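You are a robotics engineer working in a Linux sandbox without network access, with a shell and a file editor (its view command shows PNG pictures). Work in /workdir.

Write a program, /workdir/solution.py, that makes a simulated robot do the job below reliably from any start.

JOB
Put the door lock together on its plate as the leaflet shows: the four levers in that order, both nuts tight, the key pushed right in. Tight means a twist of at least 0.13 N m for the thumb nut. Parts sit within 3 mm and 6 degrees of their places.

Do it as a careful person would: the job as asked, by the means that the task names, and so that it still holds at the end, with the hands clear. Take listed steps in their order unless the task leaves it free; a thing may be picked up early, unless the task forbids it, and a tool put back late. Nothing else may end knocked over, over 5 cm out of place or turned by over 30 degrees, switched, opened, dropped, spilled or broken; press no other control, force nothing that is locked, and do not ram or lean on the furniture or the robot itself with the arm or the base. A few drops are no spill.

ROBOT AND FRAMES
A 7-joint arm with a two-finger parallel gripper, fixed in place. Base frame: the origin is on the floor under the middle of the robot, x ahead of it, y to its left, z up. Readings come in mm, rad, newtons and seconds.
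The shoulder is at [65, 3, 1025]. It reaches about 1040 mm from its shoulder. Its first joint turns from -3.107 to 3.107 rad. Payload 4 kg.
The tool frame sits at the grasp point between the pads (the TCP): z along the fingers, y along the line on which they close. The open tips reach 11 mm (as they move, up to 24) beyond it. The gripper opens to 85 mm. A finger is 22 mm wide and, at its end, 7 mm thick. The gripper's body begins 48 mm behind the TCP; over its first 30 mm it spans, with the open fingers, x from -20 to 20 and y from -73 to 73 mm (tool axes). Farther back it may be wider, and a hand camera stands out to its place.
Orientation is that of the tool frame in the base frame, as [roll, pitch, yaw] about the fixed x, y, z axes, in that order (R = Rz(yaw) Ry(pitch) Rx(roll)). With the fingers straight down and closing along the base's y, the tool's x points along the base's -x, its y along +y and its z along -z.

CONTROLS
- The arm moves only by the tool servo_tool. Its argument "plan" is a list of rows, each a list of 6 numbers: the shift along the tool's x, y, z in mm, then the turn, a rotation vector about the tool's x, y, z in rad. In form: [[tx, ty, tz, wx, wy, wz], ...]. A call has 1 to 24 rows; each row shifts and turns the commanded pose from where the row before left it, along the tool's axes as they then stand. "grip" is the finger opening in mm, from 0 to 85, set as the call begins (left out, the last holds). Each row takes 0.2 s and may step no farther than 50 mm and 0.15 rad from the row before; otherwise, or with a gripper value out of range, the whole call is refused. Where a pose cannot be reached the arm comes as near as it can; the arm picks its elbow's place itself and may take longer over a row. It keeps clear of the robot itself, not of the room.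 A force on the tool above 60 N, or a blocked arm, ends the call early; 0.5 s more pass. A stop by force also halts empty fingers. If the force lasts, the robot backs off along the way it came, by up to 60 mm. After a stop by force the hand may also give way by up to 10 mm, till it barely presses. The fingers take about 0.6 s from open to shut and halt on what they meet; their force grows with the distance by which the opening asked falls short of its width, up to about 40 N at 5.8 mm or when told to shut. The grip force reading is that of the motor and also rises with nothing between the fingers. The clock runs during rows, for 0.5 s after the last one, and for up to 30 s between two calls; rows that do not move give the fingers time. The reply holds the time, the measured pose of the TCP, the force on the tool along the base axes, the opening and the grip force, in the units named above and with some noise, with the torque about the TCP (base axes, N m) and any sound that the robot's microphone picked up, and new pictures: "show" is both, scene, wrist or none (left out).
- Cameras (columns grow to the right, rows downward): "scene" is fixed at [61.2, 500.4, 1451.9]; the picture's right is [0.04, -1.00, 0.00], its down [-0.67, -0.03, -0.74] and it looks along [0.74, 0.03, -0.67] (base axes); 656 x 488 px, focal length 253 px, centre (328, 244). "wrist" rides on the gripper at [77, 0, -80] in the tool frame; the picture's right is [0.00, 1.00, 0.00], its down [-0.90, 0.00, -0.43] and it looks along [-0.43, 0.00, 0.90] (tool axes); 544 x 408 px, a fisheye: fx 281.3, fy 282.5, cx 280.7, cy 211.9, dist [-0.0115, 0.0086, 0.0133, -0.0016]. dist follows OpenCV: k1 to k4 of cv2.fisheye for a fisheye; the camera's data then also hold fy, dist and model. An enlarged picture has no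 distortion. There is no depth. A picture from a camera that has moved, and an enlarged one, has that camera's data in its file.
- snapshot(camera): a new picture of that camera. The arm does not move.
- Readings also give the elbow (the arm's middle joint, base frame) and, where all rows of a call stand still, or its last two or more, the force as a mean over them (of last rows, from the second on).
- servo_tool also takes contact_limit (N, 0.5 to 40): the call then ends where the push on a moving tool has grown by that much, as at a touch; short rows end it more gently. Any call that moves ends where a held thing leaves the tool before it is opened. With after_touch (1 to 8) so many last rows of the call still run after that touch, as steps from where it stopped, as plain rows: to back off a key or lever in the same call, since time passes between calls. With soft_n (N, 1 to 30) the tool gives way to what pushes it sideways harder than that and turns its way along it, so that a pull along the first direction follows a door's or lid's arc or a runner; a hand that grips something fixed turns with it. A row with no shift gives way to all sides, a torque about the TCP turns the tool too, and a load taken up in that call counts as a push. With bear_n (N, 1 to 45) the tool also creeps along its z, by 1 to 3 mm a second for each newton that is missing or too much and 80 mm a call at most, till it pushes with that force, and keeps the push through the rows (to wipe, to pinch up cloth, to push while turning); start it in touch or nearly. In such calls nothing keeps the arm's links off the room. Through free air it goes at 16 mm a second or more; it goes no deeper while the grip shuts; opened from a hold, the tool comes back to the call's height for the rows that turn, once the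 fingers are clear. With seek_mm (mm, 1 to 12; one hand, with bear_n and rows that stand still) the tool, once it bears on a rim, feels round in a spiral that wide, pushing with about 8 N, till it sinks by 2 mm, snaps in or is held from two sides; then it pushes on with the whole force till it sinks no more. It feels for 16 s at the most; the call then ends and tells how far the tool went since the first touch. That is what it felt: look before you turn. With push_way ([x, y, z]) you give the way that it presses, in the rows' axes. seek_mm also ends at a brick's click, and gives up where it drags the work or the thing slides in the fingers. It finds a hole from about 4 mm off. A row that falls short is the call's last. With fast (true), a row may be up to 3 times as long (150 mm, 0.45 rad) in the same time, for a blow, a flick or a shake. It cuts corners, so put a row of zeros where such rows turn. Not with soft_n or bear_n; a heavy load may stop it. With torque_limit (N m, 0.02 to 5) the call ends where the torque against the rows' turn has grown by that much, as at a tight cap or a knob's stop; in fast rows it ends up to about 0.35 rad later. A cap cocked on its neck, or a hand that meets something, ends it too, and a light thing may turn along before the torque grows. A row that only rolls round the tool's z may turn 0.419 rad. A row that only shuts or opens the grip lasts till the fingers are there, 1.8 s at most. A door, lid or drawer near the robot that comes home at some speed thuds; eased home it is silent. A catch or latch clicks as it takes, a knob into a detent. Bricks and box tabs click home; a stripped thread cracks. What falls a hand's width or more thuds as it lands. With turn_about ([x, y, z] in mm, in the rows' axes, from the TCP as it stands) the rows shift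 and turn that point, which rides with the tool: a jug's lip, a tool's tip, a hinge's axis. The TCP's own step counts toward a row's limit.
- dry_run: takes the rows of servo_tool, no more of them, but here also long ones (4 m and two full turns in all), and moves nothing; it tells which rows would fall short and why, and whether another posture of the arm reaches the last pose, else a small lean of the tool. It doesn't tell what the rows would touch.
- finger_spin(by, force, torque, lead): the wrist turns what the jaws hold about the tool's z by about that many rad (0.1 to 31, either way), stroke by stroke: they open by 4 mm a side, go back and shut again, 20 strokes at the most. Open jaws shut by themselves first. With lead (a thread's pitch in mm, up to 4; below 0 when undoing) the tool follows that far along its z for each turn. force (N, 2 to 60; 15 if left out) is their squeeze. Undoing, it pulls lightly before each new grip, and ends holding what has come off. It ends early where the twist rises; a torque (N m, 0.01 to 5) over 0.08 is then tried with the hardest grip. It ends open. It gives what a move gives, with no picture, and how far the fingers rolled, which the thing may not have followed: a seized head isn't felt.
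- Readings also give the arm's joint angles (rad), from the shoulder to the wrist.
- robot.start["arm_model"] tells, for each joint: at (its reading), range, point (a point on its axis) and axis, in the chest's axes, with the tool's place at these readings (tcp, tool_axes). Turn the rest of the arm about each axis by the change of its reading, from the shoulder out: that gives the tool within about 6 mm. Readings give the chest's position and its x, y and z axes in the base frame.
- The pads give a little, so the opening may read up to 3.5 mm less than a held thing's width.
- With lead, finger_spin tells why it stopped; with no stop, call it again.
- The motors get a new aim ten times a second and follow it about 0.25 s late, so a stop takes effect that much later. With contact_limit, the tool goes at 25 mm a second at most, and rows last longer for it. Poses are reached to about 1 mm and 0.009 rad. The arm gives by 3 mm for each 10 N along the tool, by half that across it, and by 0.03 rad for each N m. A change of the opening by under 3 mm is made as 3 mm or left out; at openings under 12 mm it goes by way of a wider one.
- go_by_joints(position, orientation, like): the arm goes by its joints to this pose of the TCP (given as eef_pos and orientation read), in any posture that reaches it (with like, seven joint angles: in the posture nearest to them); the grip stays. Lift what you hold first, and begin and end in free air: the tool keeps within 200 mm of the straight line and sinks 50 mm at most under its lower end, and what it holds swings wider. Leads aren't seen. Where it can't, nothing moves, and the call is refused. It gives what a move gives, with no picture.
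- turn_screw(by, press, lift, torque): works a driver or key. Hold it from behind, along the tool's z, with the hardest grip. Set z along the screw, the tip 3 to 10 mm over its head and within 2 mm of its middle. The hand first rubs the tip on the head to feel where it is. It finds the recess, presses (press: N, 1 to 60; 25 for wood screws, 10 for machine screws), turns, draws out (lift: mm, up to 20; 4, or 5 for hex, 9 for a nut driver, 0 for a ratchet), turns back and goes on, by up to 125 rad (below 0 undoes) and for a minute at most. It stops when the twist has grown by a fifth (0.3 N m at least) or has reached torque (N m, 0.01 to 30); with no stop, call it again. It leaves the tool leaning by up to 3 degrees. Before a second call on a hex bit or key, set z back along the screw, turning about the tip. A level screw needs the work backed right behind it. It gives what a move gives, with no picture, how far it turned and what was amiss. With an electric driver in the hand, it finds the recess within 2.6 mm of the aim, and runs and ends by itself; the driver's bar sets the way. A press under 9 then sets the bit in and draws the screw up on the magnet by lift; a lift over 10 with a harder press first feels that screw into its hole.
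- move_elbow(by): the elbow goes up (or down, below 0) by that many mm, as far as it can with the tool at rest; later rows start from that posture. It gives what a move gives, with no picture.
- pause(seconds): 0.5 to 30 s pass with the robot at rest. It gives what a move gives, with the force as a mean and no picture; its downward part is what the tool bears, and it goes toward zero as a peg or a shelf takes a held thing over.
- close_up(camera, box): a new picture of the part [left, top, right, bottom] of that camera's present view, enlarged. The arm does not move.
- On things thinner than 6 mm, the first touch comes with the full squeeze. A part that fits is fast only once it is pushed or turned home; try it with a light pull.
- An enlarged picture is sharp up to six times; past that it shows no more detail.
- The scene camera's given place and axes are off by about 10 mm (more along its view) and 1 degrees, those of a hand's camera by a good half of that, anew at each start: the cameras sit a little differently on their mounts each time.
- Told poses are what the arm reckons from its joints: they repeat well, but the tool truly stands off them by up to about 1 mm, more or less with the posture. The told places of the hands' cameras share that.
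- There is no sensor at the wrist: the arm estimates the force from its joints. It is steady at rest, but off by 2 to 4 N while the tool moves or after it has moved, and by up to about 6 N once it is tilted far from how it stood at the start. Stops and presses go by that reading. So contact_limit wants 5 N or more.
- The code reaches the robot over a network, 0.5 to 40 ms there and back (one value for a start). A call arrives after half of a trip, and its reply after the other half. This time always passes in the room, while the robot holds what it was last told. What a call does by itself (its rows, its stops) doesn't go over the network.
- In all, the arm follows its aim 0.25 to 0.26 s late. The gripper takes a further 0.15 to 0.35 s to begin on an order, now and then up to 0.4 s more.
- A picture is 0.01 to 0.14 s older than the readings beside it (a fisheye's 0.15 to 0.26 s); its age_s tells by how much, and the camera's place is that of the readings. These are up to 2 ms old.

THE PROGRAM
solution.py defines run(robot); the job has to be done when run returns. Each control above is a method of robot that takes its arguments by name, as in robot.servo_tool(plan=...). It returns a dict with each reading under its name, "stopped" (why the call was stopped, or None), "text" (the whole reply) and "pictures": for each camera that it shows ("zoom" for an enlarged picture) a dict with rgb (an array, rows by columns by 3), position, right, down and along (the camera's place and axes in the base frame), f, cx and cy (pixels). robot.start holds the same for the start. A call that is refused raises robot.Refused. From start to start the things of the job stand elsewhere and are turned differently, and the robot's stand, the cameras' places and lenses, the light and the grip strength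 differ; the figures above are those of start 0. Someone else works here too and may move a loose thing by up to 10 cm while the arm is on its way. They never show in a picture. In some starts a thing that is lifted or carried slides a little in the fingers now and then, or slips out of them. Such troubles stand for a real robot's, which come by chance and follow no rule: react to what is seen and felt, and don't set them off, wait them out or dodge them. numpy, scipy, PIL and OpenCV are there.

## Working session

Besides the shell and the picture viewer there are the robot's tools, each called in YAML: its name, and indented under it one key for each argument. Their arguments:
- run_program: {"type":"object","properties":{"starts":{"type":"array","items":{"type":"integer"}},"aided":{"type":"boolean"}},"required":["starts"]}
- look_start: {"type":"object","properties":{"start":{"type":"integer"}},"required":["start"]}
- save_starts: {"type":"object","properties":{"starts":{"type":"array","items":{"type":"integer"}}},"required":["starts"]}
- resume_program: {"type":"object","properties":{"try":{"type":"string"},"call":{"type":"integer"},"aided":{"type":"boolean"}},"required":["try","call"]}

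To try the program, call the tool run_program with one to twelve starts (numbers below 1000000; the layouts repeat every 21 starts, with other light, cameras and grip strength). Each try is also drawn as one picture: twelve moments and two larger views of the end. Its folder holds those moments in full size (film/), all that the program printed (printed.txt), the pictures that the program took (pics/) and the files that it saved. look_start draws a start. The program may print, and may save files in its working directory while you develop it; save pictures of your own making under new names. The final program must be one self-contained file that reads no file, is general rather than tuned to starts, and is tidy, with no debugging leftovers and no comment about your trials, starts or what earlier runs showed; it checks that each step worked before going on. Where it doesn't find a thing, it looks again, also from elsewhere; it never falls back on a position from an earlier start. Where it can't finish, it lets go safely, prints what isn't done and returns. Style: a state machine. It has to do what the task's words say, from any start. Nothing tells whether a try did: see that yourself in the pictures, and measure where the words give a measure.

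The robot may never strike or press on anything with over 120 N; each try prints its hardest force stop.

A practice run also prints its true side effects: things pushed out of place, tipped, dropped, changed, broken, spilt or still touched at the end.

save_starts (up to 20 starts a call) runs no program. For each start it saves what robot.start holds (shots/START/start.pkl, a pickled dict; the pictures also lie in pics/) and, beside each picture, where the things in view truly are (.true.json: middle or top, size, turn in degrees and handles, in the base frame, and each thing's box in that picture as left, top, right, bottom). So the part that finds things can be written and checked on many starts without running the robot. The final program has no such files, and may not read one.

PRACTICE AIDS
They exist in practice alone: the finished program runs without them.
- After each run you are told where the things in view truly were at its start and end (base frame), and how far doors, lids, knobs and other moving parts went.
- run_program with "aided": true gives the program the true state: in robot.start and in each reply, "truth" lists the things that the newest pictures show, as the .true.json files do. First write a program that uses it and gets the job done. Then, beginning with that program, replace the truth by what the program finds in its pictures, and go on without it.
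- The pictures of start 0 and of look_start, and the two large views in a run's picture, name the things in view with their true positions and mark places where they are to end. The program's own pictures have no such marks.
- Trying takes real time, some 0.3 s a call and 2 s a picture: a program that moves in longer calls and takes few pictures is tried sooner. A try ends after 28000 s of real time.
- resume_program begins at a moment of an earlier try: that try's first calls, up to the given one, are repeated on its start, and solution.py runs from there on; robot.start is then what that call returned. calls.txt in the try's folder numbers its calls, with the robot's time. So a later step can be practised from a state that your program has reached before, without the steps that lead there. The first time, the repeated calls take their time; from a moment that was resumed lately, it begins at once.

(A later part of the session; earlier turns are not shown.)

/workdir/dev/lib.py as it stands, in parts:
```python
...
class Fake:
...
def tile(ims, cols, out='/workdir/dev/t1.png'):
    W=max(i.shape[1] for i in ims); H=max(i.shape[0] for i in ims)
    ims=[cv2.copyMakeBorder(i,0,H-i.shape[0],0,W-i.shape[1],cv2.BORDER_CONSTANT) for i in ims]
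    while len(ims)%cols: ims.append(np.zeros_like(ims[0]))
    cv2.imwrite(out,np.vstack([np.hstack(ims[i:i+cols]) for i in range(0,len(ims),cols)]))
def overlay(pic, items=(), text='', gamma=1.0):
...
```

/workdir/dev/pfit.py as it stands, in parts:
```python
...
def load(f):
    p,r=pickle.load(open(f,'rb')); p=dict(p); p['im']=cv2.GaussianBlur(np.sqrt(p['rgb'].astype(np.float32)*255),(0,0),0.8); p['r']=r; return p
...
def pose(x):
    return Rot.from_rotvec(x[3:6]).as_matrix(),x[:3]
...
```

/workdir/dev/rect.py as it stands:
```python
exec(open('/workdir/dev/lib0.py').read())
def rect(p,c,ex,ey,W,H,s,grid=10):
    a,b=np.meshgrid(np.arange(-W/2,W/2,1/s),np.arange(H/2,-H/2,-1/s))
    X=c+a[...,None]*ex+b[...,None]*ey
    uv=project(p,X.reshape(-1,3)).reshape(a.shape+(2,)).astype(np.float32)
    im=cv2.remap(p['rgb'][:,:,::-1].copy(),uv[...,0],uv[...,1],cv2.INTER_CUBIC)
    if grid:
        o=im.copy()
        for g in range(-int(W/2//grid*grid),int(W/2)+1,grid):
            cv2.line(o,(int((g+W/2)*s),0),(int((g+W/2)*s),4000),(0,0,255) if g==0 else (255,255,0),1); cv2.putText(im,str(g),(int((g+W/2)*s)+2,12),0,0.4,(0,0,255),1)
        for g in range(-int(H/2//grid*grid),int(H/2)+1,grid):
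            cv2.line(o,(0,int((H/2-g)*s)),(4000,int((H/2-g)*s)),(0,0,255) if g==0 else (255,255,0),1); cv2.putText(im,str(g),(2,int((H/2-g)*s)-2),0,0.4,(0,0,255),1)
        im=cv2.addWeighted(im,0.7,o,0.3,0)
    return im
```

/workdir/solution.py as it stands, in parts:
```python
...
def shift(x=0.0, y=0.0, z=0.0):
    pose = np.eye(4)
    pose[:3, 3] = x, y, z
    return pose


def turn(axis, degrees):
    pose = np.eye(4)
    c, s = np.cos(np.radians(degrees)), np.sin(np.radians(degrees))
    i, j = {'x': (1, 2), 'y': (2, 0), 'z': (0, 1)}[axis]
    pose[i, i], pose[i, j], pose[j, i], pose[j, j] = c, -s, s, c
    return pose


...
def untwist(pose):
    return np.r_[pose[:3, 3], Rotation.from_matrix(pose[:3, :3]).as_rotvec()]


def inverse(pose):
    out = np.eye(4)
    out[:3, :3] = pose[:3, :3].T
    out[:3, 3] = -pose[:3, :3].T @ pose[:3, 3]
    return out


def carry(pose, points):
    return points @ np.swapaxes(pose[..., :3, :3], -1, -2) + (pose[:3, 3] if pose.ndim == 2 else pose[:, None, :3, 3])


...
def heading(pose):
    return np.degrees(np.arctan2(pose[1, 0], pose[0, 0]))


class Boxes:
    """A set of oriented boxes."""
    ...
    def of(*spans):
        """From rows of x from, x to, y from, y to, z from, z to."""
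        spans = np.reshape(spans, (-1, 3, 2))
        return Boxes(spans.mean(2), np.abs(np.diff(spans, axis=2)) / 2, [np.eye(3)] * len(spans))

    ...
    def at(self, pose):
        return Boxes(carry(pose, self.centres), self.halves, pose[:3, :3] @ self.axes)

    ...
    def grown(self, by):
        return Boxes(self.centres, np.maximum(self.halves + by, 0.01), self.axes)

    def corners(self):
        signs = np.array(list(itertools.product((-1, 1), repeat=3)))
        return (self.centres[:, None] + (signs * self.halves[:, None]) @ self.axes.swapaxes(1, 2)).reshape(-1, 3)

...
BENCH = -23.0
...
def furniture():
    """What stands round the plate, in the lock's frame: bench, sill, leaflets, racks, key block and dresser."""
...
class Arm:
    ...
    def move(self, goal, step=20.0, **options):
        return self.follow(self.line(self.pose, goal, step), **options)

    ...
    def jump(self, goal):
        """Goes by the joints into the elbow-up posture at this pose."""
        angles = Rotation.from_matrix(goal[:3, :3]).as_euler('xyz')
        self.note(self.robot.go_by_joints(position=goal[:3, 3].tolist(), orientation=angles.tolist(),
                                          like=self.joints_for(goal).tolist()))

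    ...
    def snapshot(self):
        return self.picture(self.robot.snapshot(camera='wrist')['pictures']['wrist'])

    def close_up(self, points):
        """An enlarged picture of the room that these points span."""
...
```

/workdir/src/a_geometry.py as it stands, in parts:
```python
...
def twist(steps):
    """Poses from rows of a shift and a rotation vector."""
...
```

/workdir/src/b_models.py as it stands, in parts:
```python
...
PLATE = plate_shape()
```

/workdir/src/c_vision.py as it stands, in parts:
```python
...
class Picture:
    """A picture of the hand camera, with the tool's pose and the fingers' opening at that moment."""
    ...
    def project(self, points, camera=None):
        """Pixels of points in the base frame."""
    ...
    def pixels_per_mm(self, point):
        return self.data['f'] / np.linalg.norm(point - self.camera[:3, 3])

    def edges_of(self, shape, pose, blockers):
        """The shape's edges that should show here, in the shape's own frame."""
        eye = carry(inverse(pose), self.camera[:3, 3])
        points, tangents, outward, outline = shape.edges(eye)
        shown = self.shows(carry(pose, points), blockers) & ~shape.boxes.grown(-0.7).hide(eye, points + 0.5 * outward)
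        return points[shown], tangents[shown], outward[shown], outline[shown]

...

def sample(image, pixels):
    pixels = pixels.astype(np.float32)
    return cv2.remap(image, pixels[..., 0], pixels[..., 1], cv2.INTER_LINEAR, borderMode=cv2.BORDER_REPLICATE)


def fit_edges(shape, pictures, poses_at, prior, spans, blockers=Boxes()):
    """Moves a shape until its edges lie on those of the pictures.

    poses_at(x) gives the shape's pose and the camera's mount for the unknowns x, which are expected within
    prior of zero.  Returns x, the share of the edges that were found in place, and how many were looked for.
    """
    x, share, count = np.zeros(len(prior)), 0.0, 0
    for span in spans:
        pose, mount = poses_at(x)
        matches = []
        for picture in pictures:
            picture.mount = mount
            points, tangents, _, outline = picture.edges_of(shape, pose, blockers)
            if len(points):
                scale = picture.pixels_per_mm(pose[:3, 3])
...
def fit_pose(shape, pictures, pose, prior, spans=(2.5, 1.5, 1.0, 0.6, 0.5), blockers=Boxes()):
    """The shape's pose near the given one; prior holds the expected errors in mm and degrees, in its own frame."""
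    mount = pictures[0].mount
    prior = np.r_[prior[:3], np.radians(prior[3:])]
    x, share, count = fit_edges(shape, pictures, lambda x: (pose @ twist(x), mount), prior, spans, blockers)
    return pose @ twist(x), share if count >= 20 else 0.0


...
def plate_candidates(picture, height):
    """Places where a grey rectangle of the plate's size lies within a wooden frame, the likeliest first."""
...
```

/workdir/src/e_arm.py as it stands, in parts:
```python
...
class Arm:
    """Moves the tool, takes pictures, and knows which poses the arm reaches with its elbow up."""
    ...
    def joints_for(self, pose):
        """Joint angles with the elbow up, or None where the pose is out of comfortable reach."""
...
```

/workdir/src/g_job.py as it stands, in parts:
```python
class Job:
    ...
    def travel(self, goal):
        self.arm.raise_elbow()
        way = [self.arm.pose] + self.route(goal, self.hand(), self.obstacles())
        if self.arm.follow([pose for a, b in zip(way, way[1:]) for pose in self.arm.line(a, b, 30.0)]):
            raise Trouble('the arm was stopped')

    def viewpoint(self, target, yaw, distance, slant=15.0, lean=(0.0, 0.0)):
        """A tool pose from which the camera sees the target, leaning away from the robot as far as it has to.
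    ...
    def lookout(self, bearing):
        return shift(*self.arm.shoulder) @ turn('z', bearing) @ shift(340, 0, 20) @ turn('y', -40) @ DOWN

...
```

```bash
cd /workdir && cat src/g_job.py dev/lib.py dev/pfit.py
```

```text
class Job:
    def __init__(self, robot):
        self.robot, self.arm = robot, Arm(robot)
        self.lock = None
        self.fixed = Boxes()

    def obstacles(self):
        return self.fixed

    def clearance(self, pose, body, obstacles):
        return -np.inf if self.arm.joints_for(pose) is None else body.at(pose).gap(obstacles)

    def hand(self):
        return fingers(self.arm.opening) + WRIST

    def route(self, goal, body, obstacles, margin=8.0):
        """The shortest of a few ways to the goal that keeps clear of everything, as its corner poses."""
        arm, start = self.arm, self.arm.pose
        ends = [(pose, min(margin, body.at(pose).gap(obstacles) - 0.5)) for pose in (start, goal)]
        known = {}

        def clear(a, b):
            if (id(a), id(b)) not in known:
                known[id(a), id(b)] = all(
                    self.clearance(pose, body, obstacles)
                    >= min([margin] + [least + 0.15 * np.linalg.norm(pose[:3, 3] - end[:3, 3]) for end, least in ends])
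                    for pose in arm.line(a, b, 12.0)[::-1])
            return known[id(a), id(b)]

        def exits(pose):
            out = [pose] + [raised(pose, height) for height in (20, 40, 65, 95, 130)]
            out += [pose @ shift(z=-back) for back in (30, 60, 100, 150)]
            home = unit((arm.shoulder - pose[:3, 3]) * (1, 1, 0))
            return out + [shift(*(home * back)) @ raised(pose, height) for back, height in ((60, 30), (100, 80), (150, 150))]

        ways = [[start, a, b, goal] for a, b in itertools.product(exits(start), exits(goal))]
        ways.sort(key=lambda way: np.linalg.norm(np.diff([pose[:3, 3] for pose in way], axis=0), axis=1).sum())
        for way in ways:
            legs = [(a, b) for a, b in zip(way, way[1:]) if a is not b]
            if all(clear(a, b) for a, b in legs[:1] + legs[:0:-1]):
                return [b for _, b in legs]
        raise Trouble('no free way')

    def travel(self, goal):
        self.arm.raise_elbow()
        way = [self.arm.pose] + self.route(goal, self.hand(), self.obstacles())
        if self.arm.follow([pose for a, b in zip(way, way[1:]) for pose in self.arm.line(a, b, 30.0)]):
            raise Trouble('the arm was stopped')

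    def viewpoint(self, target, yaw, distance, slant=15.0, lean=(0.0, 0.0)):
        """A tool pose from which the camera sees the target, leaning away from the robot as far as it has to.

        yaw and lean turn the tool in the lock's frame; slant is the angle between the line of sight and the fingers.
        """
        body, obstacles = self.hand(), self.obstacles()
        for outward in (0, 7, 14, 21, 28, 35):
            pose = turn('z', heading(self.lock)) @ turn('x', lean[0] + outward) @ turn('y', lean[1]) @ turn('z', yaw) @ DOWN
            sight = (pose @ turn('y', -slant))[:3, 2]
            pose[:3, 3] = target - distance * sight - pose[:3, :3] @ self.arm.mount[:3, 3]
            if self.clearance(pose, body, obstacles) > 12:
                return pose
        return None

    def lookout(self, bearing):
        return shift(*self.arm.shoulder) @ turn('z', bearing) @ shift(340, 0, 20) @ turn('y', -40) @ DOWN

    def find_plate(self):
        arm = self.arm
        first = arm.bearing(arm.pose[:3, 3])
        arm.jump(self.lookout(first))
        for bearing in (0, 45, -45, 90, -90):
            arm.move(self.lookout(first + bearing), 30)
            picture = arm.snapshot()
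            for score, pose in plate_candidates(picture, 763):
                if pose[:3, 1] @ (pose[:3, 3] - arm.shoulder) < 0:
                    pose = pose @ turn('z', 180)
                print('candidate', score, pose[:3, 3], heading(pose))
                self.lock = pose @ shift(x=6)
                self.fixed = (furniture() + PLATE.boxes).at(self.lock)
                return

    def calibrate(self):
        arm = self.arm
        pictures = []
        board = carry(self.lock, Boxes.of((-88, 88, -50, 50, 0, 10)).corners())
        for yaw, distance, slant, lean in ((90, 260, 5, (10, 0)), (180, 200, 20, (0, 0)), (180, 200, 5, (0, -15)), (130, 220, 15, (22, 0)),
                                           (0, 200, 5, (0, 15)), (0, 200, 20, (0, 0))):
            pose = self.viewpoint(self.lock[:3, 3], yaw, distance, slant, lean)
            print('view', yaw, None if pose is None else angle_between(pose[:3, 2], -UP))
            if pose is not None:
                self.travel(pose)
                pictures.append(arm.close_up(board))
        return pictures

    def survey(self):
        pictures = []
        for x in (300, 140, -20, -180):
            target = carry(self.lock, np.array([x, -50, BENCH]))
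            pose = self.viewpoint(target, 0, 290, 10)
            print('survey', x, None if pose is None else angle_between(pose[:3, 2], -UP))
            if pose is not None:
                self.travel(pose)
                pictures.append(self.arm.snapshot())
        return pictures


def run(robot):
    import pickle
    job = Job(robot)
    job.find_plate()
    out = dict(lock=job.lock, told=job.arm.told_mount)
    out['cal'] = [(p.data, p.tool, p.opening) for p in job.calibrate()]
    out['survey'] = [(p.data, p.tool, p.opening) for p in job.survey()]
    pickle.dump(out, open('data.pkl', 'wb'))
    print(job.arm.reply['joint angles'])
import glob, pickle, sys, json, os
for _f in sorted(glob.glob('/workdir/src/[a-z]_*.py')): exec(compile(open(_f).read(), _f, 'exec'))
np.set_printoptions(precision=2, suppress=True, linewidth=170)
class Fake:
    def __init__(s, n): s.start = pickle.load(open(f'/workdir/shots/{n}/start.pkl', 'rb'))
def tile(ims, cols, out='/workdir/dev/t1.png'):
    W=max(i.shape[1] for i in ims); H=max(i.shape[0] for i in ims)
    ims=[cv2.copyMakeBorder(i,0,H-i.shape[0],0,W-i.shape[1],cv2.BORDER_CONSTANT) for i in ims]
    while len(ims)%cols: ims.append(np.zeros_like(ims[0]))
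    cv2.imwrite(out,np.vstack([np.hstack(ims[i:i+cols]) for i in range(0,len(ims),cols)]))
def overlay(pic, items=(), text='', gamma=1.0):
    im=(255*(pic.rgb[:,:,::-1]/255.)**gamma).astype(np.uint8).copy()
    for it in items:
        shape,pose=it[:2]; col=it[2] if len(it)>2 else (0,0,255)
        pts,_,_,o=pic.edges_of(shape,pose,Boxes())
        for q,k in zip(pic.project(carry(pose,pts)),o): cv2.circle(im,(int(q[0]*16),int(q[1]*16)),14,col if k else (255,255,0),-1,cv2.LINE_AA,4)
    cv2.putText(im,text,(4,16),0,.5,(255,255,255),1,cv2.LINE_AA)
    return im
exec(open('/workdir/dev/rect.py').read())
from scipy.optimize import least_squares
from scipy.ndimage import map_coordinates
def load(f):
    p,r=pickle.load(open(f,'rb')); p=dict(p); p['im']=cv2.GaussianBlur(np.sqrt(p['rgb'].astype(np.float32)*255),(0,0),0.8); p['r']=r; return p
def corr(p,h):
    R=np.c_[p['right'],p['down'],p['along']]
    U,_,Vt=np.linalg.svd(R); R=U@Vt
    q=dict(p); q['position']=p['position']+R@h[:3]; R=R@Rot.from_rotvec(h[3:]).as_matrix()
    q['right'],q['down'],q['along']=R.T; return q
def seg(a,b,step=1.5,trim=1.0):
    a=np.array(a,float);b=np.array(b,float);L=np.linalg.norm(b-a);t=(b-a)/L
    n=step if isinstance(step,int) else int(L/step)
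    s=np.linspace(trim,L-trim,n); return np.c_[a+s[:,None]*t,np.tile(t,(n,1))]
def circ(c,r,n=24,a0=0,a1=2*np.pi):
    a=a0+(a1-a0)*(np.arange(n)+.5)/n
    return np.c_[c[0]+r*np.cos(a),c[1]+r*np.sin(a),np.full(n,c[2]),-np.sin(a),np.cos(a),0*a]
def search(p,uv,n,rng,inner=None):
    s=np.arange(-rng,rng+.01,.5)
    q=uv[:,None]+s[None,:,None]*n[:,None]
    pr=cv2.remap(p['im'],q[...,0].astype(np.float32),q[...,1].astype(np.float32),cv2.INTER_LINEAR,borderMode=cv2.BORDER_REPLICATE)
    g=np.linalg.norm(pr[:,2:]-pr[:,:-2],axis=2)
    k=(g[:,1:-1]*(1-.4*(s[2:-2]/rng)**2)).argmax(1)+1; i=np.arange(len(uv))
    a,b,c=g[i,k-1],g[i,k],g[i,k+1]
    off=np.clip(.5*(a-c)/np.minimum(a-2*b+c,-1e-6),-1,1)
    H,W=p['im'].shape[:2]
    ok=(b>=a)&(b>=c)&(b>1.5)&(uv[:,0]>rng)&(uv[:,0]<W-rng)&(uv[:,1]>rng)&(uv[:,1]<H-rng)
    return s[k+1]+off*.5,ok
def pfit(views,x0,fun,rngs,prior=None,verbose=True):
    # fun(x,i)-> (pic, E[N,6], weight)
    x=np.array(x0,float)
    for rng in rngs:
        M=[]
        for i in range(len(views)):
            p,E,w=fun(x,i); uv=project(p,E[:,:3]); t=project(p,E[:,:3]+.1*E[:,3:])-uv
            t/=np.linalg.norm(t,axis=1)[:,None]; n=np.c_[-t[:,1],t[:,0]]
            d,ok=search(p,uv,n,rng); M.append((uv+d[:,None]*n,n,ok*w))
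        def res(x):
            o=[]
            for i,(m,n,w) in enumerate(M):
                p,E,_=fun(x,i); o.append((((project(p,E[:,:3])-m)*n).sum(1)*w)[w>0])
            if prior: o.append(prior(x))
            return np.concatenate(o)
        s=least_squares(res,x,loss='cauchy',f_scale=max(.4,rng/6),x_scale='jac',max_nfev=8); x=s.x
        if verbose: print(rng,np.median(np.abs(s.fun)).round(3),(np.abs(s.fun)<1).mean().round(2))
    return x
def draw(p,E,scale=1):
    im=cv2.resize(p['rgb'][:,:,::-1],None,fx=scale,fy=scale,interpolation=cv2.INTER_CUBIC)
    for q in project(p,E[:,:3]):
        if np.isfinite(q).all() and abs(q).max()<5000: cv2.circle(im,(int((q[0]+.5)*scale*16-8),int((q[1]+.5)*scale*16-8)),12,(0,0,255),-1,cv2.LINE_AA,4)
    return im
def pose(x):
    return Rot.from_rotvec(x[3:6]).as_matrix(),x[:3]
def tr(E,R,t): return np.c_[E[:,:3]@R.T+t,E[:,3:]@R.T]
```

View /workdir/start0/pics/000_wrist.png

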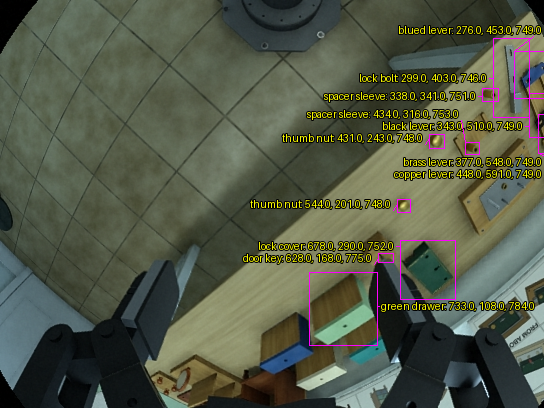

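View /workdir/start0/pics/000_scene.png

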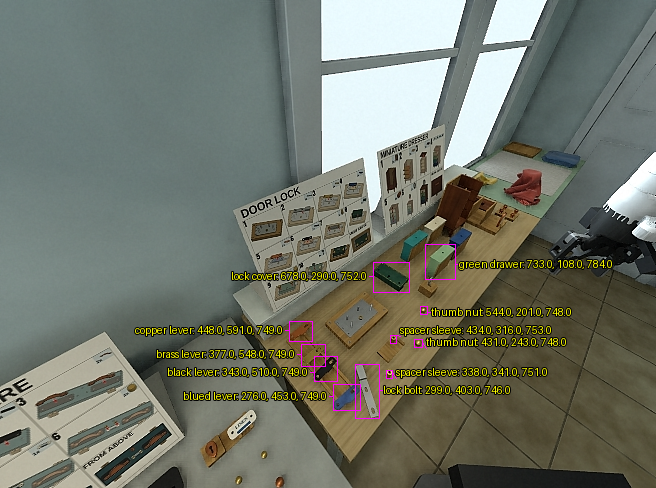

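```bash
cd /workdir && ls runs/010_start2 runs/010_start2/pics runs/010_start5; cat runs/010_start2/printed.txt; cat runs/010_start5/printed.txt; cat runs/010_start2/calls.txt; python3 - <<'E'
exec(open('dev/lib.py').read())
for n in range(20):
    a=Arm(Fake(n)); print(n, np.array(a.reply['joint angles']), a.pose[:3,3], a.reply['elbow'], a.shoulder, a.joints_for(a.pose))
E
```

```text
runs/010_start2:
calls.txt
data.pkl
film
film.png
pics
printed.txt
solution.py

runs/010_start2/pics:
000_scene.json
000_scene.png
000_wrist.json
000_wrist.png
004_wrist.json
004_wrist.png
007_zoom.json
007_zoom.png
010_zoom.json
010_zoom.png
013_zoom.json
013_zoom.png
015_zoom.json
015_zoom.png
018_zoom.json
018_zoom.png
021_zoom.json
021_zoom.png
025_wrist.json
025_wrist.png
028_wrist.json
028_wrist.png
032_wrist.json
032_wrist.png
035_wrist.json
035_wrist.png

runs/010_start5:
film
film.png
pics
printed.txt
solution.py
candidate 0.5166347622871399 [435. 565. 763.] -42.00000000000002
view 90 9.999999999999975
view 180 0.0
view 180 14.999999999999996
view 130 21.999999999999996
view 0 14.999999999999996
view 0 0.0
survey 300 0.0
survey 140 0.0
survey -20 0.0
survey -180 6.9999999999999725
[1.461, 0.876, 0.354, 0.86, -0.229, 1.323, -1.936]
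Traceback (most recent call last):
  File "solution.py", line 682, in run
    job.find_plate()
    ~~~~~~~~~~~~~~^^
  File "solution.py", line 642, in find_plate
    arm.jump(self.lookout(first))
    ~~~~~~~~^^^^^^^^^^^^^^^^^^^^^
  File "solution.py", line 548, in jump
    self.note(self.robot.go_by_joints(position=goal[:3, 3].tolist(), orientation=angles.tolist(),
              ~~~~~~~~~~~~~~~~~~~~~~~^^^^^^^^^^^^^^^^^^^^^^^^^^^^^^^^^^^^^^^^^^^^^^^^^^^^^^^^^^^^
Refused: it found no way there; nothing moved
1 6.0 s go_by_joints
2 6.9 s servo_tool
3 6.9 s snapshot
4 13.4 s servo_tool
5 13.4 s close_up
6 14.3 s move_elbow
7 17.8 s servo_tool
8 17.8 s close_up
9 19.1 s servo_tool
10 19.1 s close_up
11 22.1 s servo_tool
12 22.1 s close_up
13 27.0 s servo_tool
14 27.1 s close_up
15 28.1 s move_elbow
16 29.4 s servo_tool
17 29.5 s close_up
18 30.7 s move_elbow
19 33.4 s servo_tool
20 33.4 s snapshot
21 34.2 s move_elbow
22 36.2 s servo_tool
23 36.2 s snapshot
24 37.0 s move_elbow
25 38.9 s servo_tool
26 39.0 s snapshot
27 39.8 s move_elbow
28 41.7 s servo_tool
29 41.7 s snapshot
0 [ 2.14 -0.72  1.38  1.62  0.71  1.66  2.4 ] [ 443.    -9.8 1065.7] [215.9, -225.9, 1344.1] [  60.1    0.  1024.6] None
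1 [ 0.56  0.47 -0.21  1.41  0.1   1.27  2.36] [432.3 313.4 998.3] [224.0, 96.0, 1399.8] [  59.9    0.  1024.8] [ 0.7   0.46  0.    1.42 -0.    1.27  2.44]
2 [ 1.32  0.28  0.01  1.66 -0.    1.21  1.83] [ 160.5  395.5 1007.9] [92.8, 110.0, 1429.9] [  59.9   -0.1 1024.8] [1.32 0.28 0.   1.66 0.   1.21 1.82]
3 [ 0.54  0.46 -0.16  1.32  0.07  1.36  2.44] [ 454.8  294.1 1027.3] [222.8, 90.9, 1402.0] [  59.9    0.  1024.8] [ 0.64  0.45  0.    1.33 -0.    1.36  2.5 ]
4 [-0.23  0.35 -0.85  1.63  0.28  1.29  2.47] [ 428.7  153.5 1025.1] [196.0, -40.2, 1421.1] [  60.     0.  1024.8] [0.39 0.24 0.   1.65 0.   1.25 2.75]
5 [-0.94  0.3   0.37  1.4  -0.11  1.46 -1.83] [ 218.1 -405.1 1082.4] [130.1, -104.9, 1426.0] [  59.9    0.1 1024.7] [-1.2   0.3   0.    1.39 -0.    1.46 -1.94]
6 [ 1.66  0.4  -0.08  1.45  0.03  1.3   1.4 ] [  -7.   459.7 1020. ] [51.1, 162.1, 1412.9] [  60.1    0.  1024.9] [1.72 0.39 0.   1.45 0.   1.3  1.43]
7 [ 1.19  0.33 -0.    1.56  0.    1.25  1.94] [ 218.4  404.4 1015.4] [115.0, 123.9, 1422.9] [  60.2    0.2 1024.7] [ 1.2   0.33  0.    1.56 -0.    1.25  1.94]
8 [ 1.3   0.34  0.    1.52 -0.    1.28  1.84] [ 177.6  424.2 1023.5] [102.0, 132.1, 1422.0] [  60.    -0.1 1024.8] [1.3  0.34 0.   1.52 0.   1.28 1.84]
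9 [-0.16  0.25 -0.77  1.56  0.17  1.41  2.52] [ 404.2  164.3 1074.1] [156.1, -22.8, 1433.9] [  60.    -0.2 1024.6] [ 0.44  0.17  0.    1.58 -0.    1.39  2.7 ]
10 [ 0.32  0.47 -0.4   1.21  0.18  1.5   2.45] [ 478.5  257.6 1070. ] [240.0, 52.9, 1401.0] [  60.     0.  1024.6] [0.55 0.44 0.   1.22 0.   1.48 2.59]
11 [ 0.76  0.28 -0.11  1.53  0.03  1.33  2.27] [ 338.2  314.7 1045.4] [147.0, 75.1, 1429.1] [  60.1    0.1 1025. ] [ 0.85  0.27  0.    1.54 -0.    1.33  2.3 ]
12 [ 0.88  0.31 -0.01  1.64  0.    1.19  2.25] [324.8 325.3 999.8] [146.0, 95.0, 1426.1] [  59.9    0.2 1024.9] [ 0.89  0.31  0.    1.64 -0.    1.19  2.25]
13 [-0.6   0.42 -1.15  1.48  0.38  1.49  2.59] [ 455.7   69.3 1079.1] [191.9, -101.0, 1412.1] [  60.1    0.  1024.7] [ 0.17  0.22  0.    1.51 -0.    1.42  2.97]
14 [ 0.96  0.25 -0.    1.65  0.    1.25  2.18] [ 287.1  329.8 1023. ] [122.9, 81.1, 1433.0] [  59.8   -0.1 1024.9] [0.97 0.25 0.   1.65 0.   1.25 2.17]
15 [-0.    0.29 -0.61  1.54  0.17  1.36  2.52] [ 423.8  178.6 1054.6] [178.2, -6.9, 1429.0] [  60.1    0.  1024.7] [0.46 0.24 0.   1.56 0.   1.35 2.69]
16 [-0.37  0.36 -1.02  1.46  0.31  1.49  2.49] [ 439.4  134.3 1087.4] [191.9, -60.2, 1420.0] [  59.9    0.  1024.8] [ 0.34  0.22  0.    1.48 -0.    1.45  2.8 ]
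17 [ 0.53  0.16 -0.22  1.59  0.04  1.39  2.39] [ 343.1  244.9 1074.8] [121.1, 28.9, 1440.2] [  59.9    0.2 1024.8] [0.71 0.16 0.   1.6  0.   1.39 2.43]
18 [-0.83  0.73 -1.65  1.52  0.73  1.66  2.38] [ 459.5    8.1 1065.5] [237.0, -212.2, 1342.0] [  60.1    0.  1024.8] None
19 [ 0.79  0.26 -0.05  1.47  0.01  1.41  2.3 ] [ 341.5  308.2 1073.6] [138.9, 71.9, 1432.0] [  60.1    0.  1024.7] [ 0.83  0.26  0.    1.47 -0.    1.41  2.31]
```

```bash
cd /workdir && cat > dev/t_cal.py <<'E'
exec(open('/workdir/dev/lib.py').read())
import time
ims=[]
for n in (2,6,15):
    d=pickle.load(open(f'runs/010_start{n}/data.pkl','rb'))
    told=d['told']; lock=d['lock']
    pics=[Picture(a,b,c,told) for a,b,c in d['cal']]
    if n==2: ims+=[overlay(p,[(PLATE,lock)]) for p in pics]
    t=time.time()
    prior=np.r_[10,10,4,.005,.005,.06, 4,4,4,.01,.01,.01]
    x,share,count=fit_edges(PLATE,pics,lambda x:(lock@twist(x[:6]),told@twist(x[6:])),prior,(9,6,4,3,2,1.5,1,.6,.5))
    print(n,x[:3],np.degrees(x[3:6]),x[6:9],np.degrees(x[9:]),share,count,time.time()-t,(lock@twist(x[:6]))[:3,3])
    if n==2: ims+=[overlay(p,[(PLATE,lock@twist(x[:6]))]) for p in pics]
tile(ims,4)
E
python3 dev/t_cal.py
```

```text
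2 [-4.07 -6.    0.05] [ 0.08  0.09 -2.04] [-4.34  5.24  2.48] [ 0.71  0.41 -0.55] 0.7514413837283792 1561 0.133683443069458 [432.42 559.25 763.05]
6 [-3.16 -5.44 -0.22] [ 0.24 -0.03 -2.43] [1.03 2.56 5.14] [ 0.44  0.06 -0.43] 0.669921875 1536 0.13284969329833984 [360.97 486.55 762.78]
15 [3.14 2.91 1.02] [ 0.07 -0.15 -0.18] [ 2.65  3.81 -0.34] [ 0.45  0.15 -0.24] 0.7879564381806534 1561 0.13001585006713867 [700.41  40.86 764.02]
```

View /workdir/dev/t1.png

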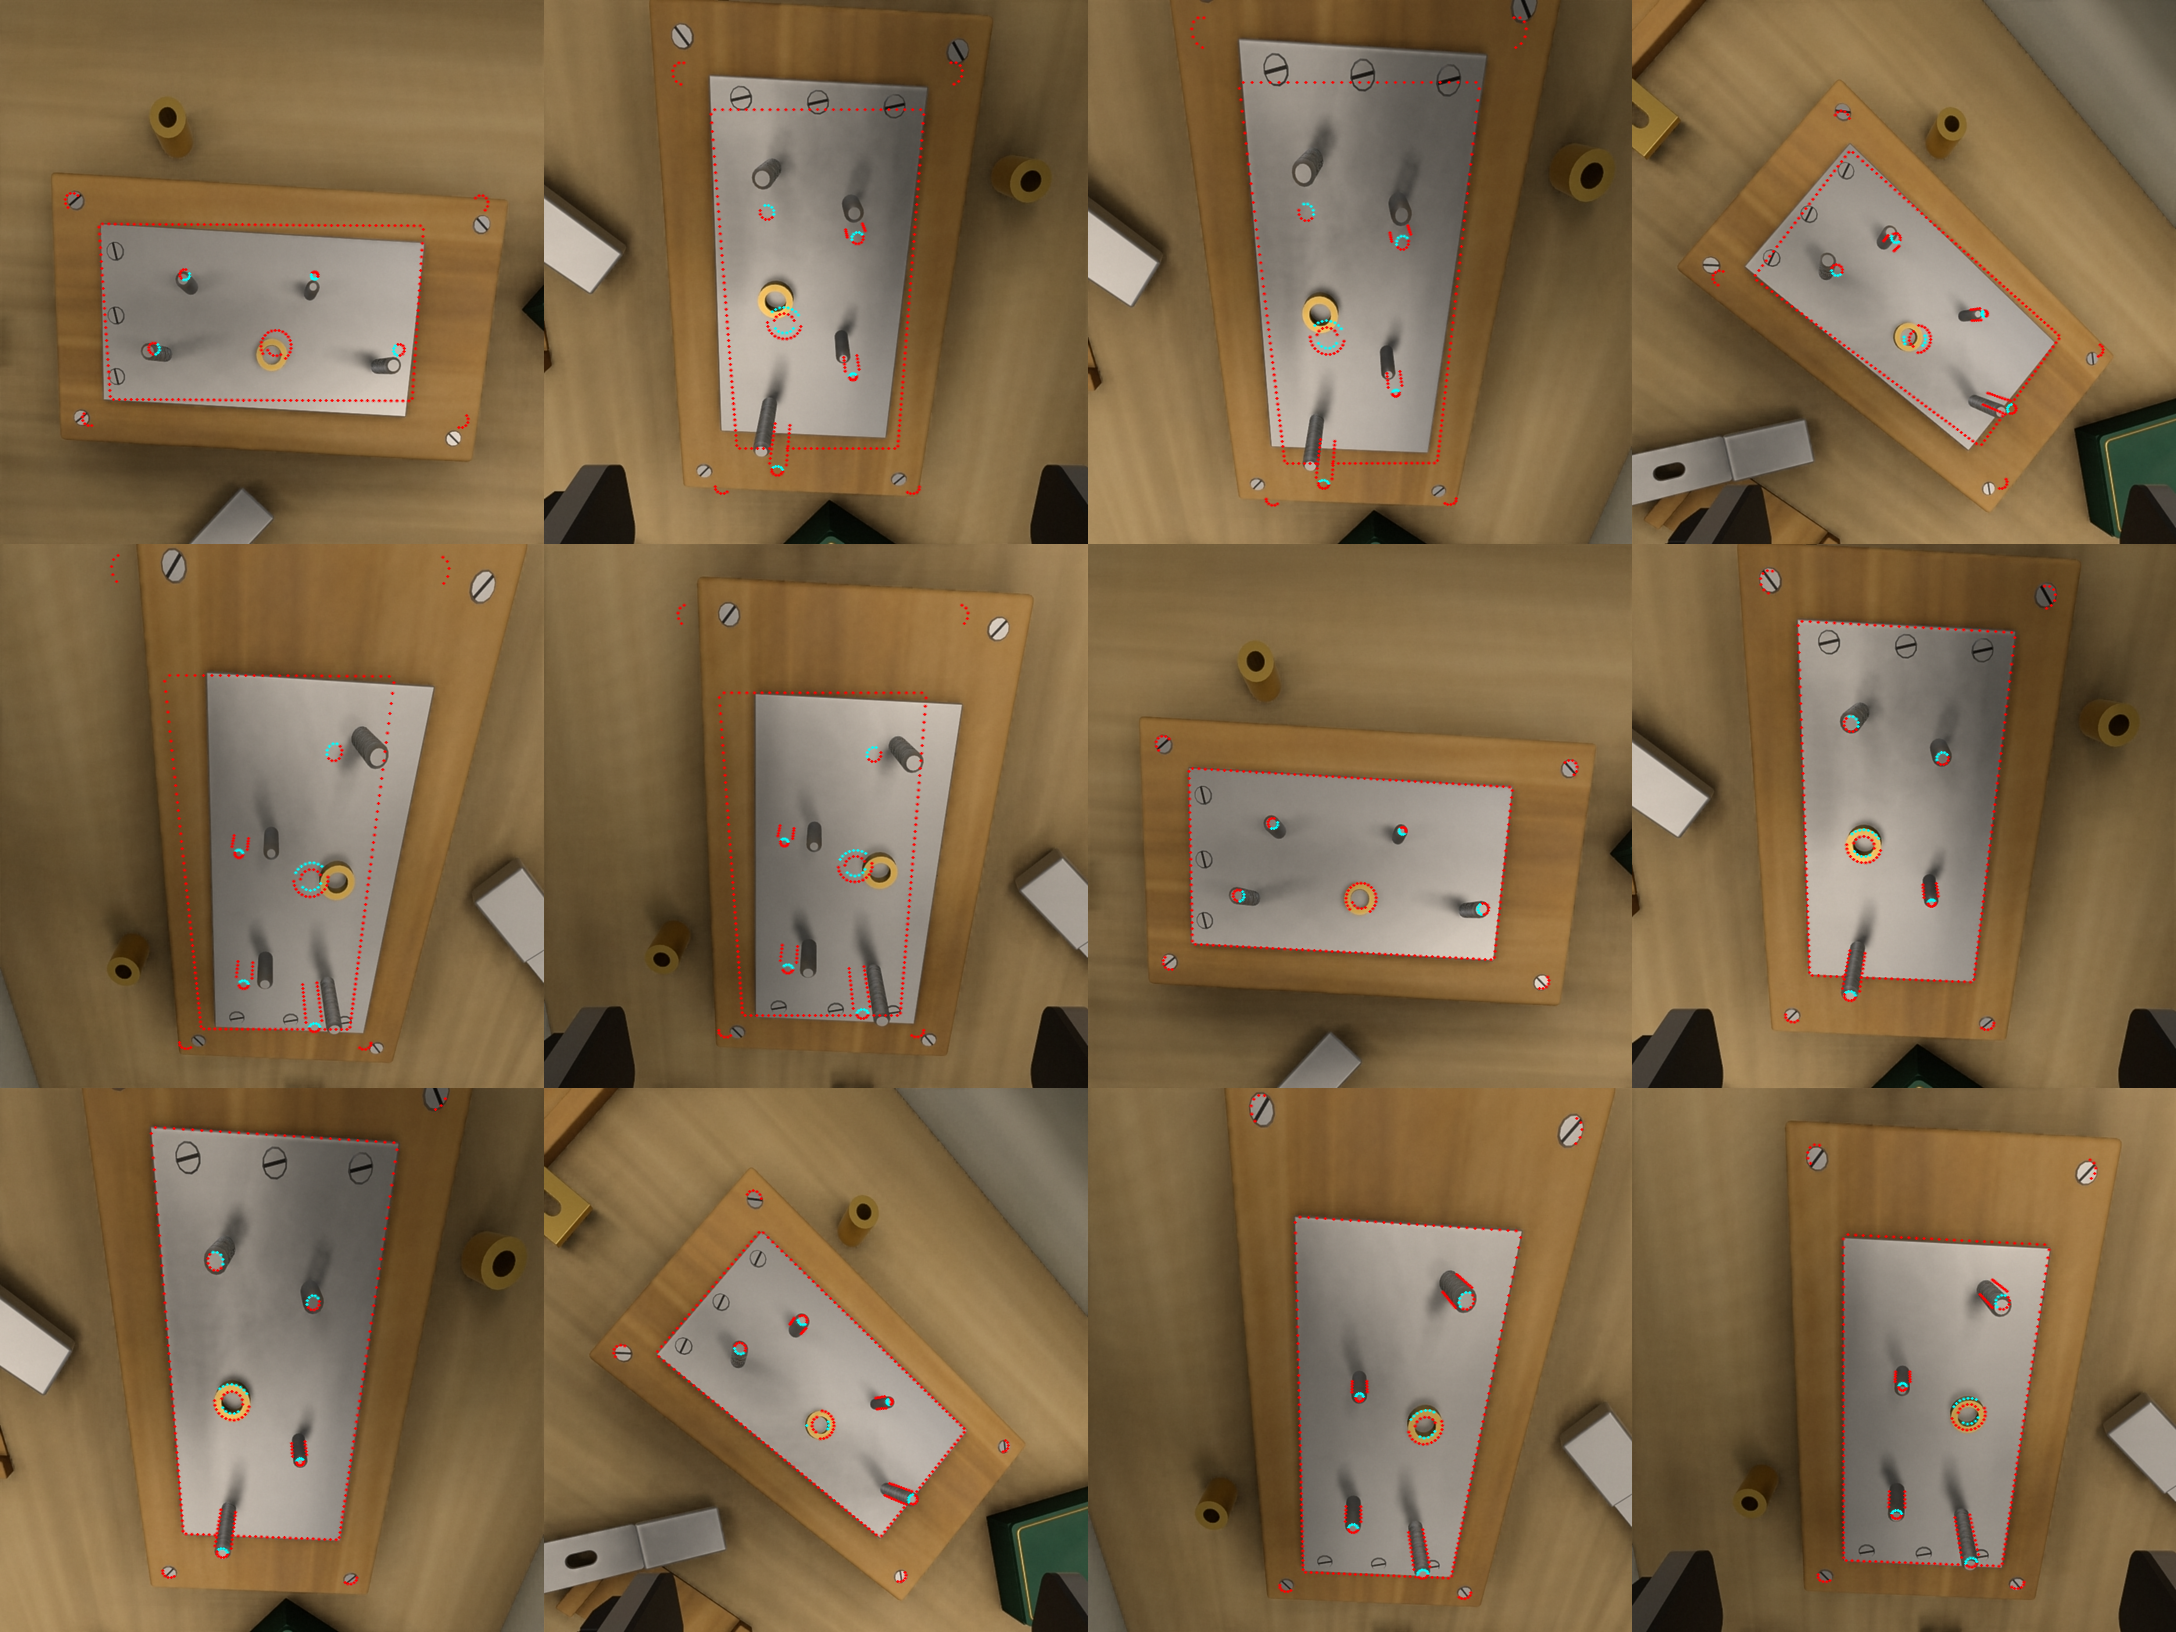

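```bash
cd /workdir && python3 - <<'E'
import re
s=open('src/g_job.py').read()
i=s.index('    def find_plate(self):')
s=s[:i]+'''    def stand(self):
        arm = self.arm
        first = arm.bearing(arm.pose[:3, 3])
        joints = arm.reply['joint angles']
        if joints[1] < 0 or abs(joints[2]) > 0.5:
            for goal in [self.lookout(first + side) @ shift(z=ahead) for side in (0, 25, -25, 50, -50) for ahead in (0, 60)]:
                try:
                    arm.jump(goal)
                    break
                except self.robot.Refused:
                    print('refused')
                    continue
        return first

    def find_plate(self):
        arm = self.arm
        first = self.stand()
        for bearing in (0, 45, -45, 90, -90):
            arm.move(self.lookout(first + bearing), 30)
            picture = arm.snapshot()
            for score, pose in plate_candidates(picture, 763):
                if pose[:3, 1] @ (pose[:3, 3] - arm.shoulder) < 0:
                    pose = pose @ turn('z', 180)
                self.lock = pose @ shift(x=6)
                zoom = arm.close_up(carry(self.lock, PLATE.boxes.grown(30).corners()))
                match, found = zoom.search(PLATE, [self.lock @ turn('z', a) for a in np.arange(-6, 7, 1.5)], 18)[0]
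                found, share = fit_pose(PLATE, [zoom], found, (5, 5, 3, .3, .3, 3), (3, 2, 1.5, 1))
                print('candidate', round(score, 2), round(match, 2), round(share, 2), found[:3, 3], heading(found))
                self.lock = found
                self.fixed = (furniture() + PLATE.boxes).at(self.lock)
                return zoom

    def calibrate(self):
        arm = self.arm
        pictures = []
        rough, x = self.lock, np.zeros(12)
        prior = np.r_[10, 10, 5, .005, .005, .05, 4, 4, 4, .01, .01, .01]
        for yaw, distance, slant, lean in ((90, 260, 5, (10, 0)), (130, 220, 15, (22, 0)), (180, 200, 20, (0, 0)), (180, 200, 5, (0, -15)),
                                           (0, 200, 5, (0, 15)), (0, 200, 20, (0, 0))):
            pose = self.viewpoint(self.lock[:3, 3], yaw, distance, slant, lean)
            if pose is not None:
                self.travel(pose)
                pictures.append(arm.close_up(carry(self.lock, PLATE.boxes.corners())))
                x, share, _ = fit_edges(PLATE, pictures, lambda x: (rough @ twist(x[:6]), arm.told_mount @ twist(x[6:])), prior,
                                        (12, 9, 6, 4, 3, 2, 1.5, 1, .6, .5), start=x)
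                self.lock, arm.mount = rough @ twist(x[:6]), arm.told_mount @ twist(x[6:])
        print('calibrated', share, x.round(3))
        self.fixed = (furniture() + PLATE.boxes).at(self.lock)
        return pictures

    def survey(self):
        pictures = []
        for x in (300, 140, -20, -180):
            target = carry(self.lock, np.array([x, -50, BENCH]))
            pose = self.viewpoint(target, 0, 290, 10)
            if pose is not None:
                self.travel(pose)
                pictures.append(self.arm.snapshot())
                for y in (-130, 30):
                    pictures.append(self.arm.close_up(carry(self.lock, Boxes.of((x - 110, x + 110, y - 110, y + 110, BENCH, BENCH)).corners())))
                self.truth += self.robot.snapshot(camera='scene').get('truth', []) if x == 300 else []
        return pictures


def run(robot):
    import pickle
    job = Job(robot)
    job.truth = list(robot.start.get('truth', []))
    first = job.find_plate()
    out = dict(told=job.arm.told_mount, first=(first.data, first.tool, first.opening))
    out['cal'] = [(p.data, p.tool, p.opening) for p in job.calibrate()]
    out['survey'] = [(p.data, p.tool, p.opening) for p in job.survey()]
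    out.update(lock=job.lock, mount=job.arm.mount, truth=job.truth)
    pickle.dump(out, open('data.pkl', 'wb'))
'''
open('src/g_job.py','w').write(s)
s=open('src/c_vision.py').read()
s=s.replace('''def fit_edges(shape, pictures, poses_at, prior, spans, blockers=Boxes()):''','''def fit_edges(shape, pictures, poses_at, prior, spans, blockers=Boxes(), start=None):''')
s=s.replace('''x, share, count = np.zeros(len(prior)), 0.0, 0''','''x, share, count = np.zeros(len(prior)) if start is None else start, 0.0, 0''')
s=s.replace('''

def sample(image, pixels):''','''
    def edge_maps(self, zoom):
        """How clearly an edge across each of eight directions shows near each pixel of a smaller copy."""
        image = cv2.resize(self.image, None, fx=zoom, fy=zoom, interpolation=cv2.INTER_AREA)
        dx, dy = cv2.Sobel(image, -1, 1, 0, scale=0.125), cv2.Sobel(image, -1, 0, 1, scale=0.125)
        xx, xy, yy = (dx * dx).sum(2), (dx * dy).sum(2), (dy * dy).sum(2)
        maps = []
        for angle in np.arange(8) * np.pi / 8:
            c, s = np.cos(angle), np.sin(angle)
            power = np.maximum(c * c * xx + 2 * c * s * xy + s * s * yy, 0).astype(np.float32)
            clear = power / (power + 16) * (power / (xx + yy + 1e-6)) ** 3
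            maps.append(cv2.GaussianBlur(cv2.dilate(clear, np.ones((2, 2), np.uint8)), (0, 0), 0.8))
        return np.array(maps)

    def search(self, shape, poses, radius, blockers=Boxes()):
        """Slides each pose over its level plane to where the picture's edges suit it best: (score, pose), best first."""
        zoom = min(1.0, 1.3 / self.pixels_per_mm(poses[0][:3, 3]))
        reach = int(np.ceil(radius * 1.3))
        maps = np.pad(self.edge_maps(zoom), ((0, 0), (reach, reach + 1), (reach, reach + 1)))
        windows = np.lib.stride_tricks.sliding_window_view(maps, (2 * reach + 1,) * 2, axis=(1, 2))
        found = []
        for pose in poses:
            points, tangents, _, outline = self.edges_of(shape, pose, blockers)
            if outline.sum() < 12:
                continue
            pixels, normals = self.normals(carry(pose, points[outline]), tangents[outline] @ pose[:3, :3].T)
            way = np.round(np.arctan2(normals[:, 1], normals[:, 0]) * 8 / np.pi).astype(int) % 8
            columns, rows = np.round((pixels + 0.5) * zoom).astype(int).T
            scores = windows[way, rows, columns].mean(0)
            best = np.array(np.unravel_index(scores.argmax(), scores.shape))[::-1] - reach
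            middle = carry(pose, points.mean(0))
            slopes = (self.project(middle + np.eye(3)[:2]) - self.project(middle)) * zoom
            found.append((float(scores.max()), shift(*np.linalg.solve(slopes.T, best)) @ pose))
        return sorted(found, key=lambda item: -item[0]) or [(0.0, poses[0])]


def sample(image, pixels):''')
open('src/c_vision.py','w').write(s)
E
cat > dev/t_s.py <<'E'
exec(open('/workdir/dev/lib.py').read())
import time
for n in (2,6,15):
    d=pickle.load(open(f'runs/010_start{n}/data.pkl','rb'))
    told=d['told']; lock=d['lock']
    p=[Picture(a,b,c,told) for a,b,c in d['cal']][0]
    t=time.time()
    r=p.search(PLATE,[lock@turn('z',a) for a in np.arange(-6,7,1.5)],18)
    print([round(a,2) for a,b in r], untwist(inverse(lock)@r[0][1]), time.time()-t)
    f,s=fit_pose(PLATE,[p],r[0][1],(5,5,3,.3,.3,3),(3,2,1.5,1)); print(untwist(inverse(lock)@f),s)
E
python3 dev/t_s.py; cat src/[a-z]_*.py > solution.py
```

```text
[0.92, 0.83, 0.78, 0.64, 0.64, 0.53, 0.44, 0.37, 0.33] [-0.7  -3.34  0.    0.    0.   -0.05] 0.026974201202392578
[-1.07 -3.49  0.8  -0.01 -0.01 -0.05] 0.9957264957264957
[0.89, 0.8, 0.74, 0.64, 0.6, 0.53, 0.44, 0.38, 0.35] [-4.28 -3.31  0.    0.    0.   -0.05] 0.02466893196105957
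[-4.23 -3.54  3.1  -0.   -0.01 -0.05] 1.0
[0.9, 0.85, 0.73, 0.68, 0.61, 0.58, 0.5, 0.49, 0.42] [0.02 4.67 0.   0.   0.   0.  ] 0.022802352905273438
[ 0.19  4.38 -0.71  0.   -0.   -0.01] 0.9916317991631799
```

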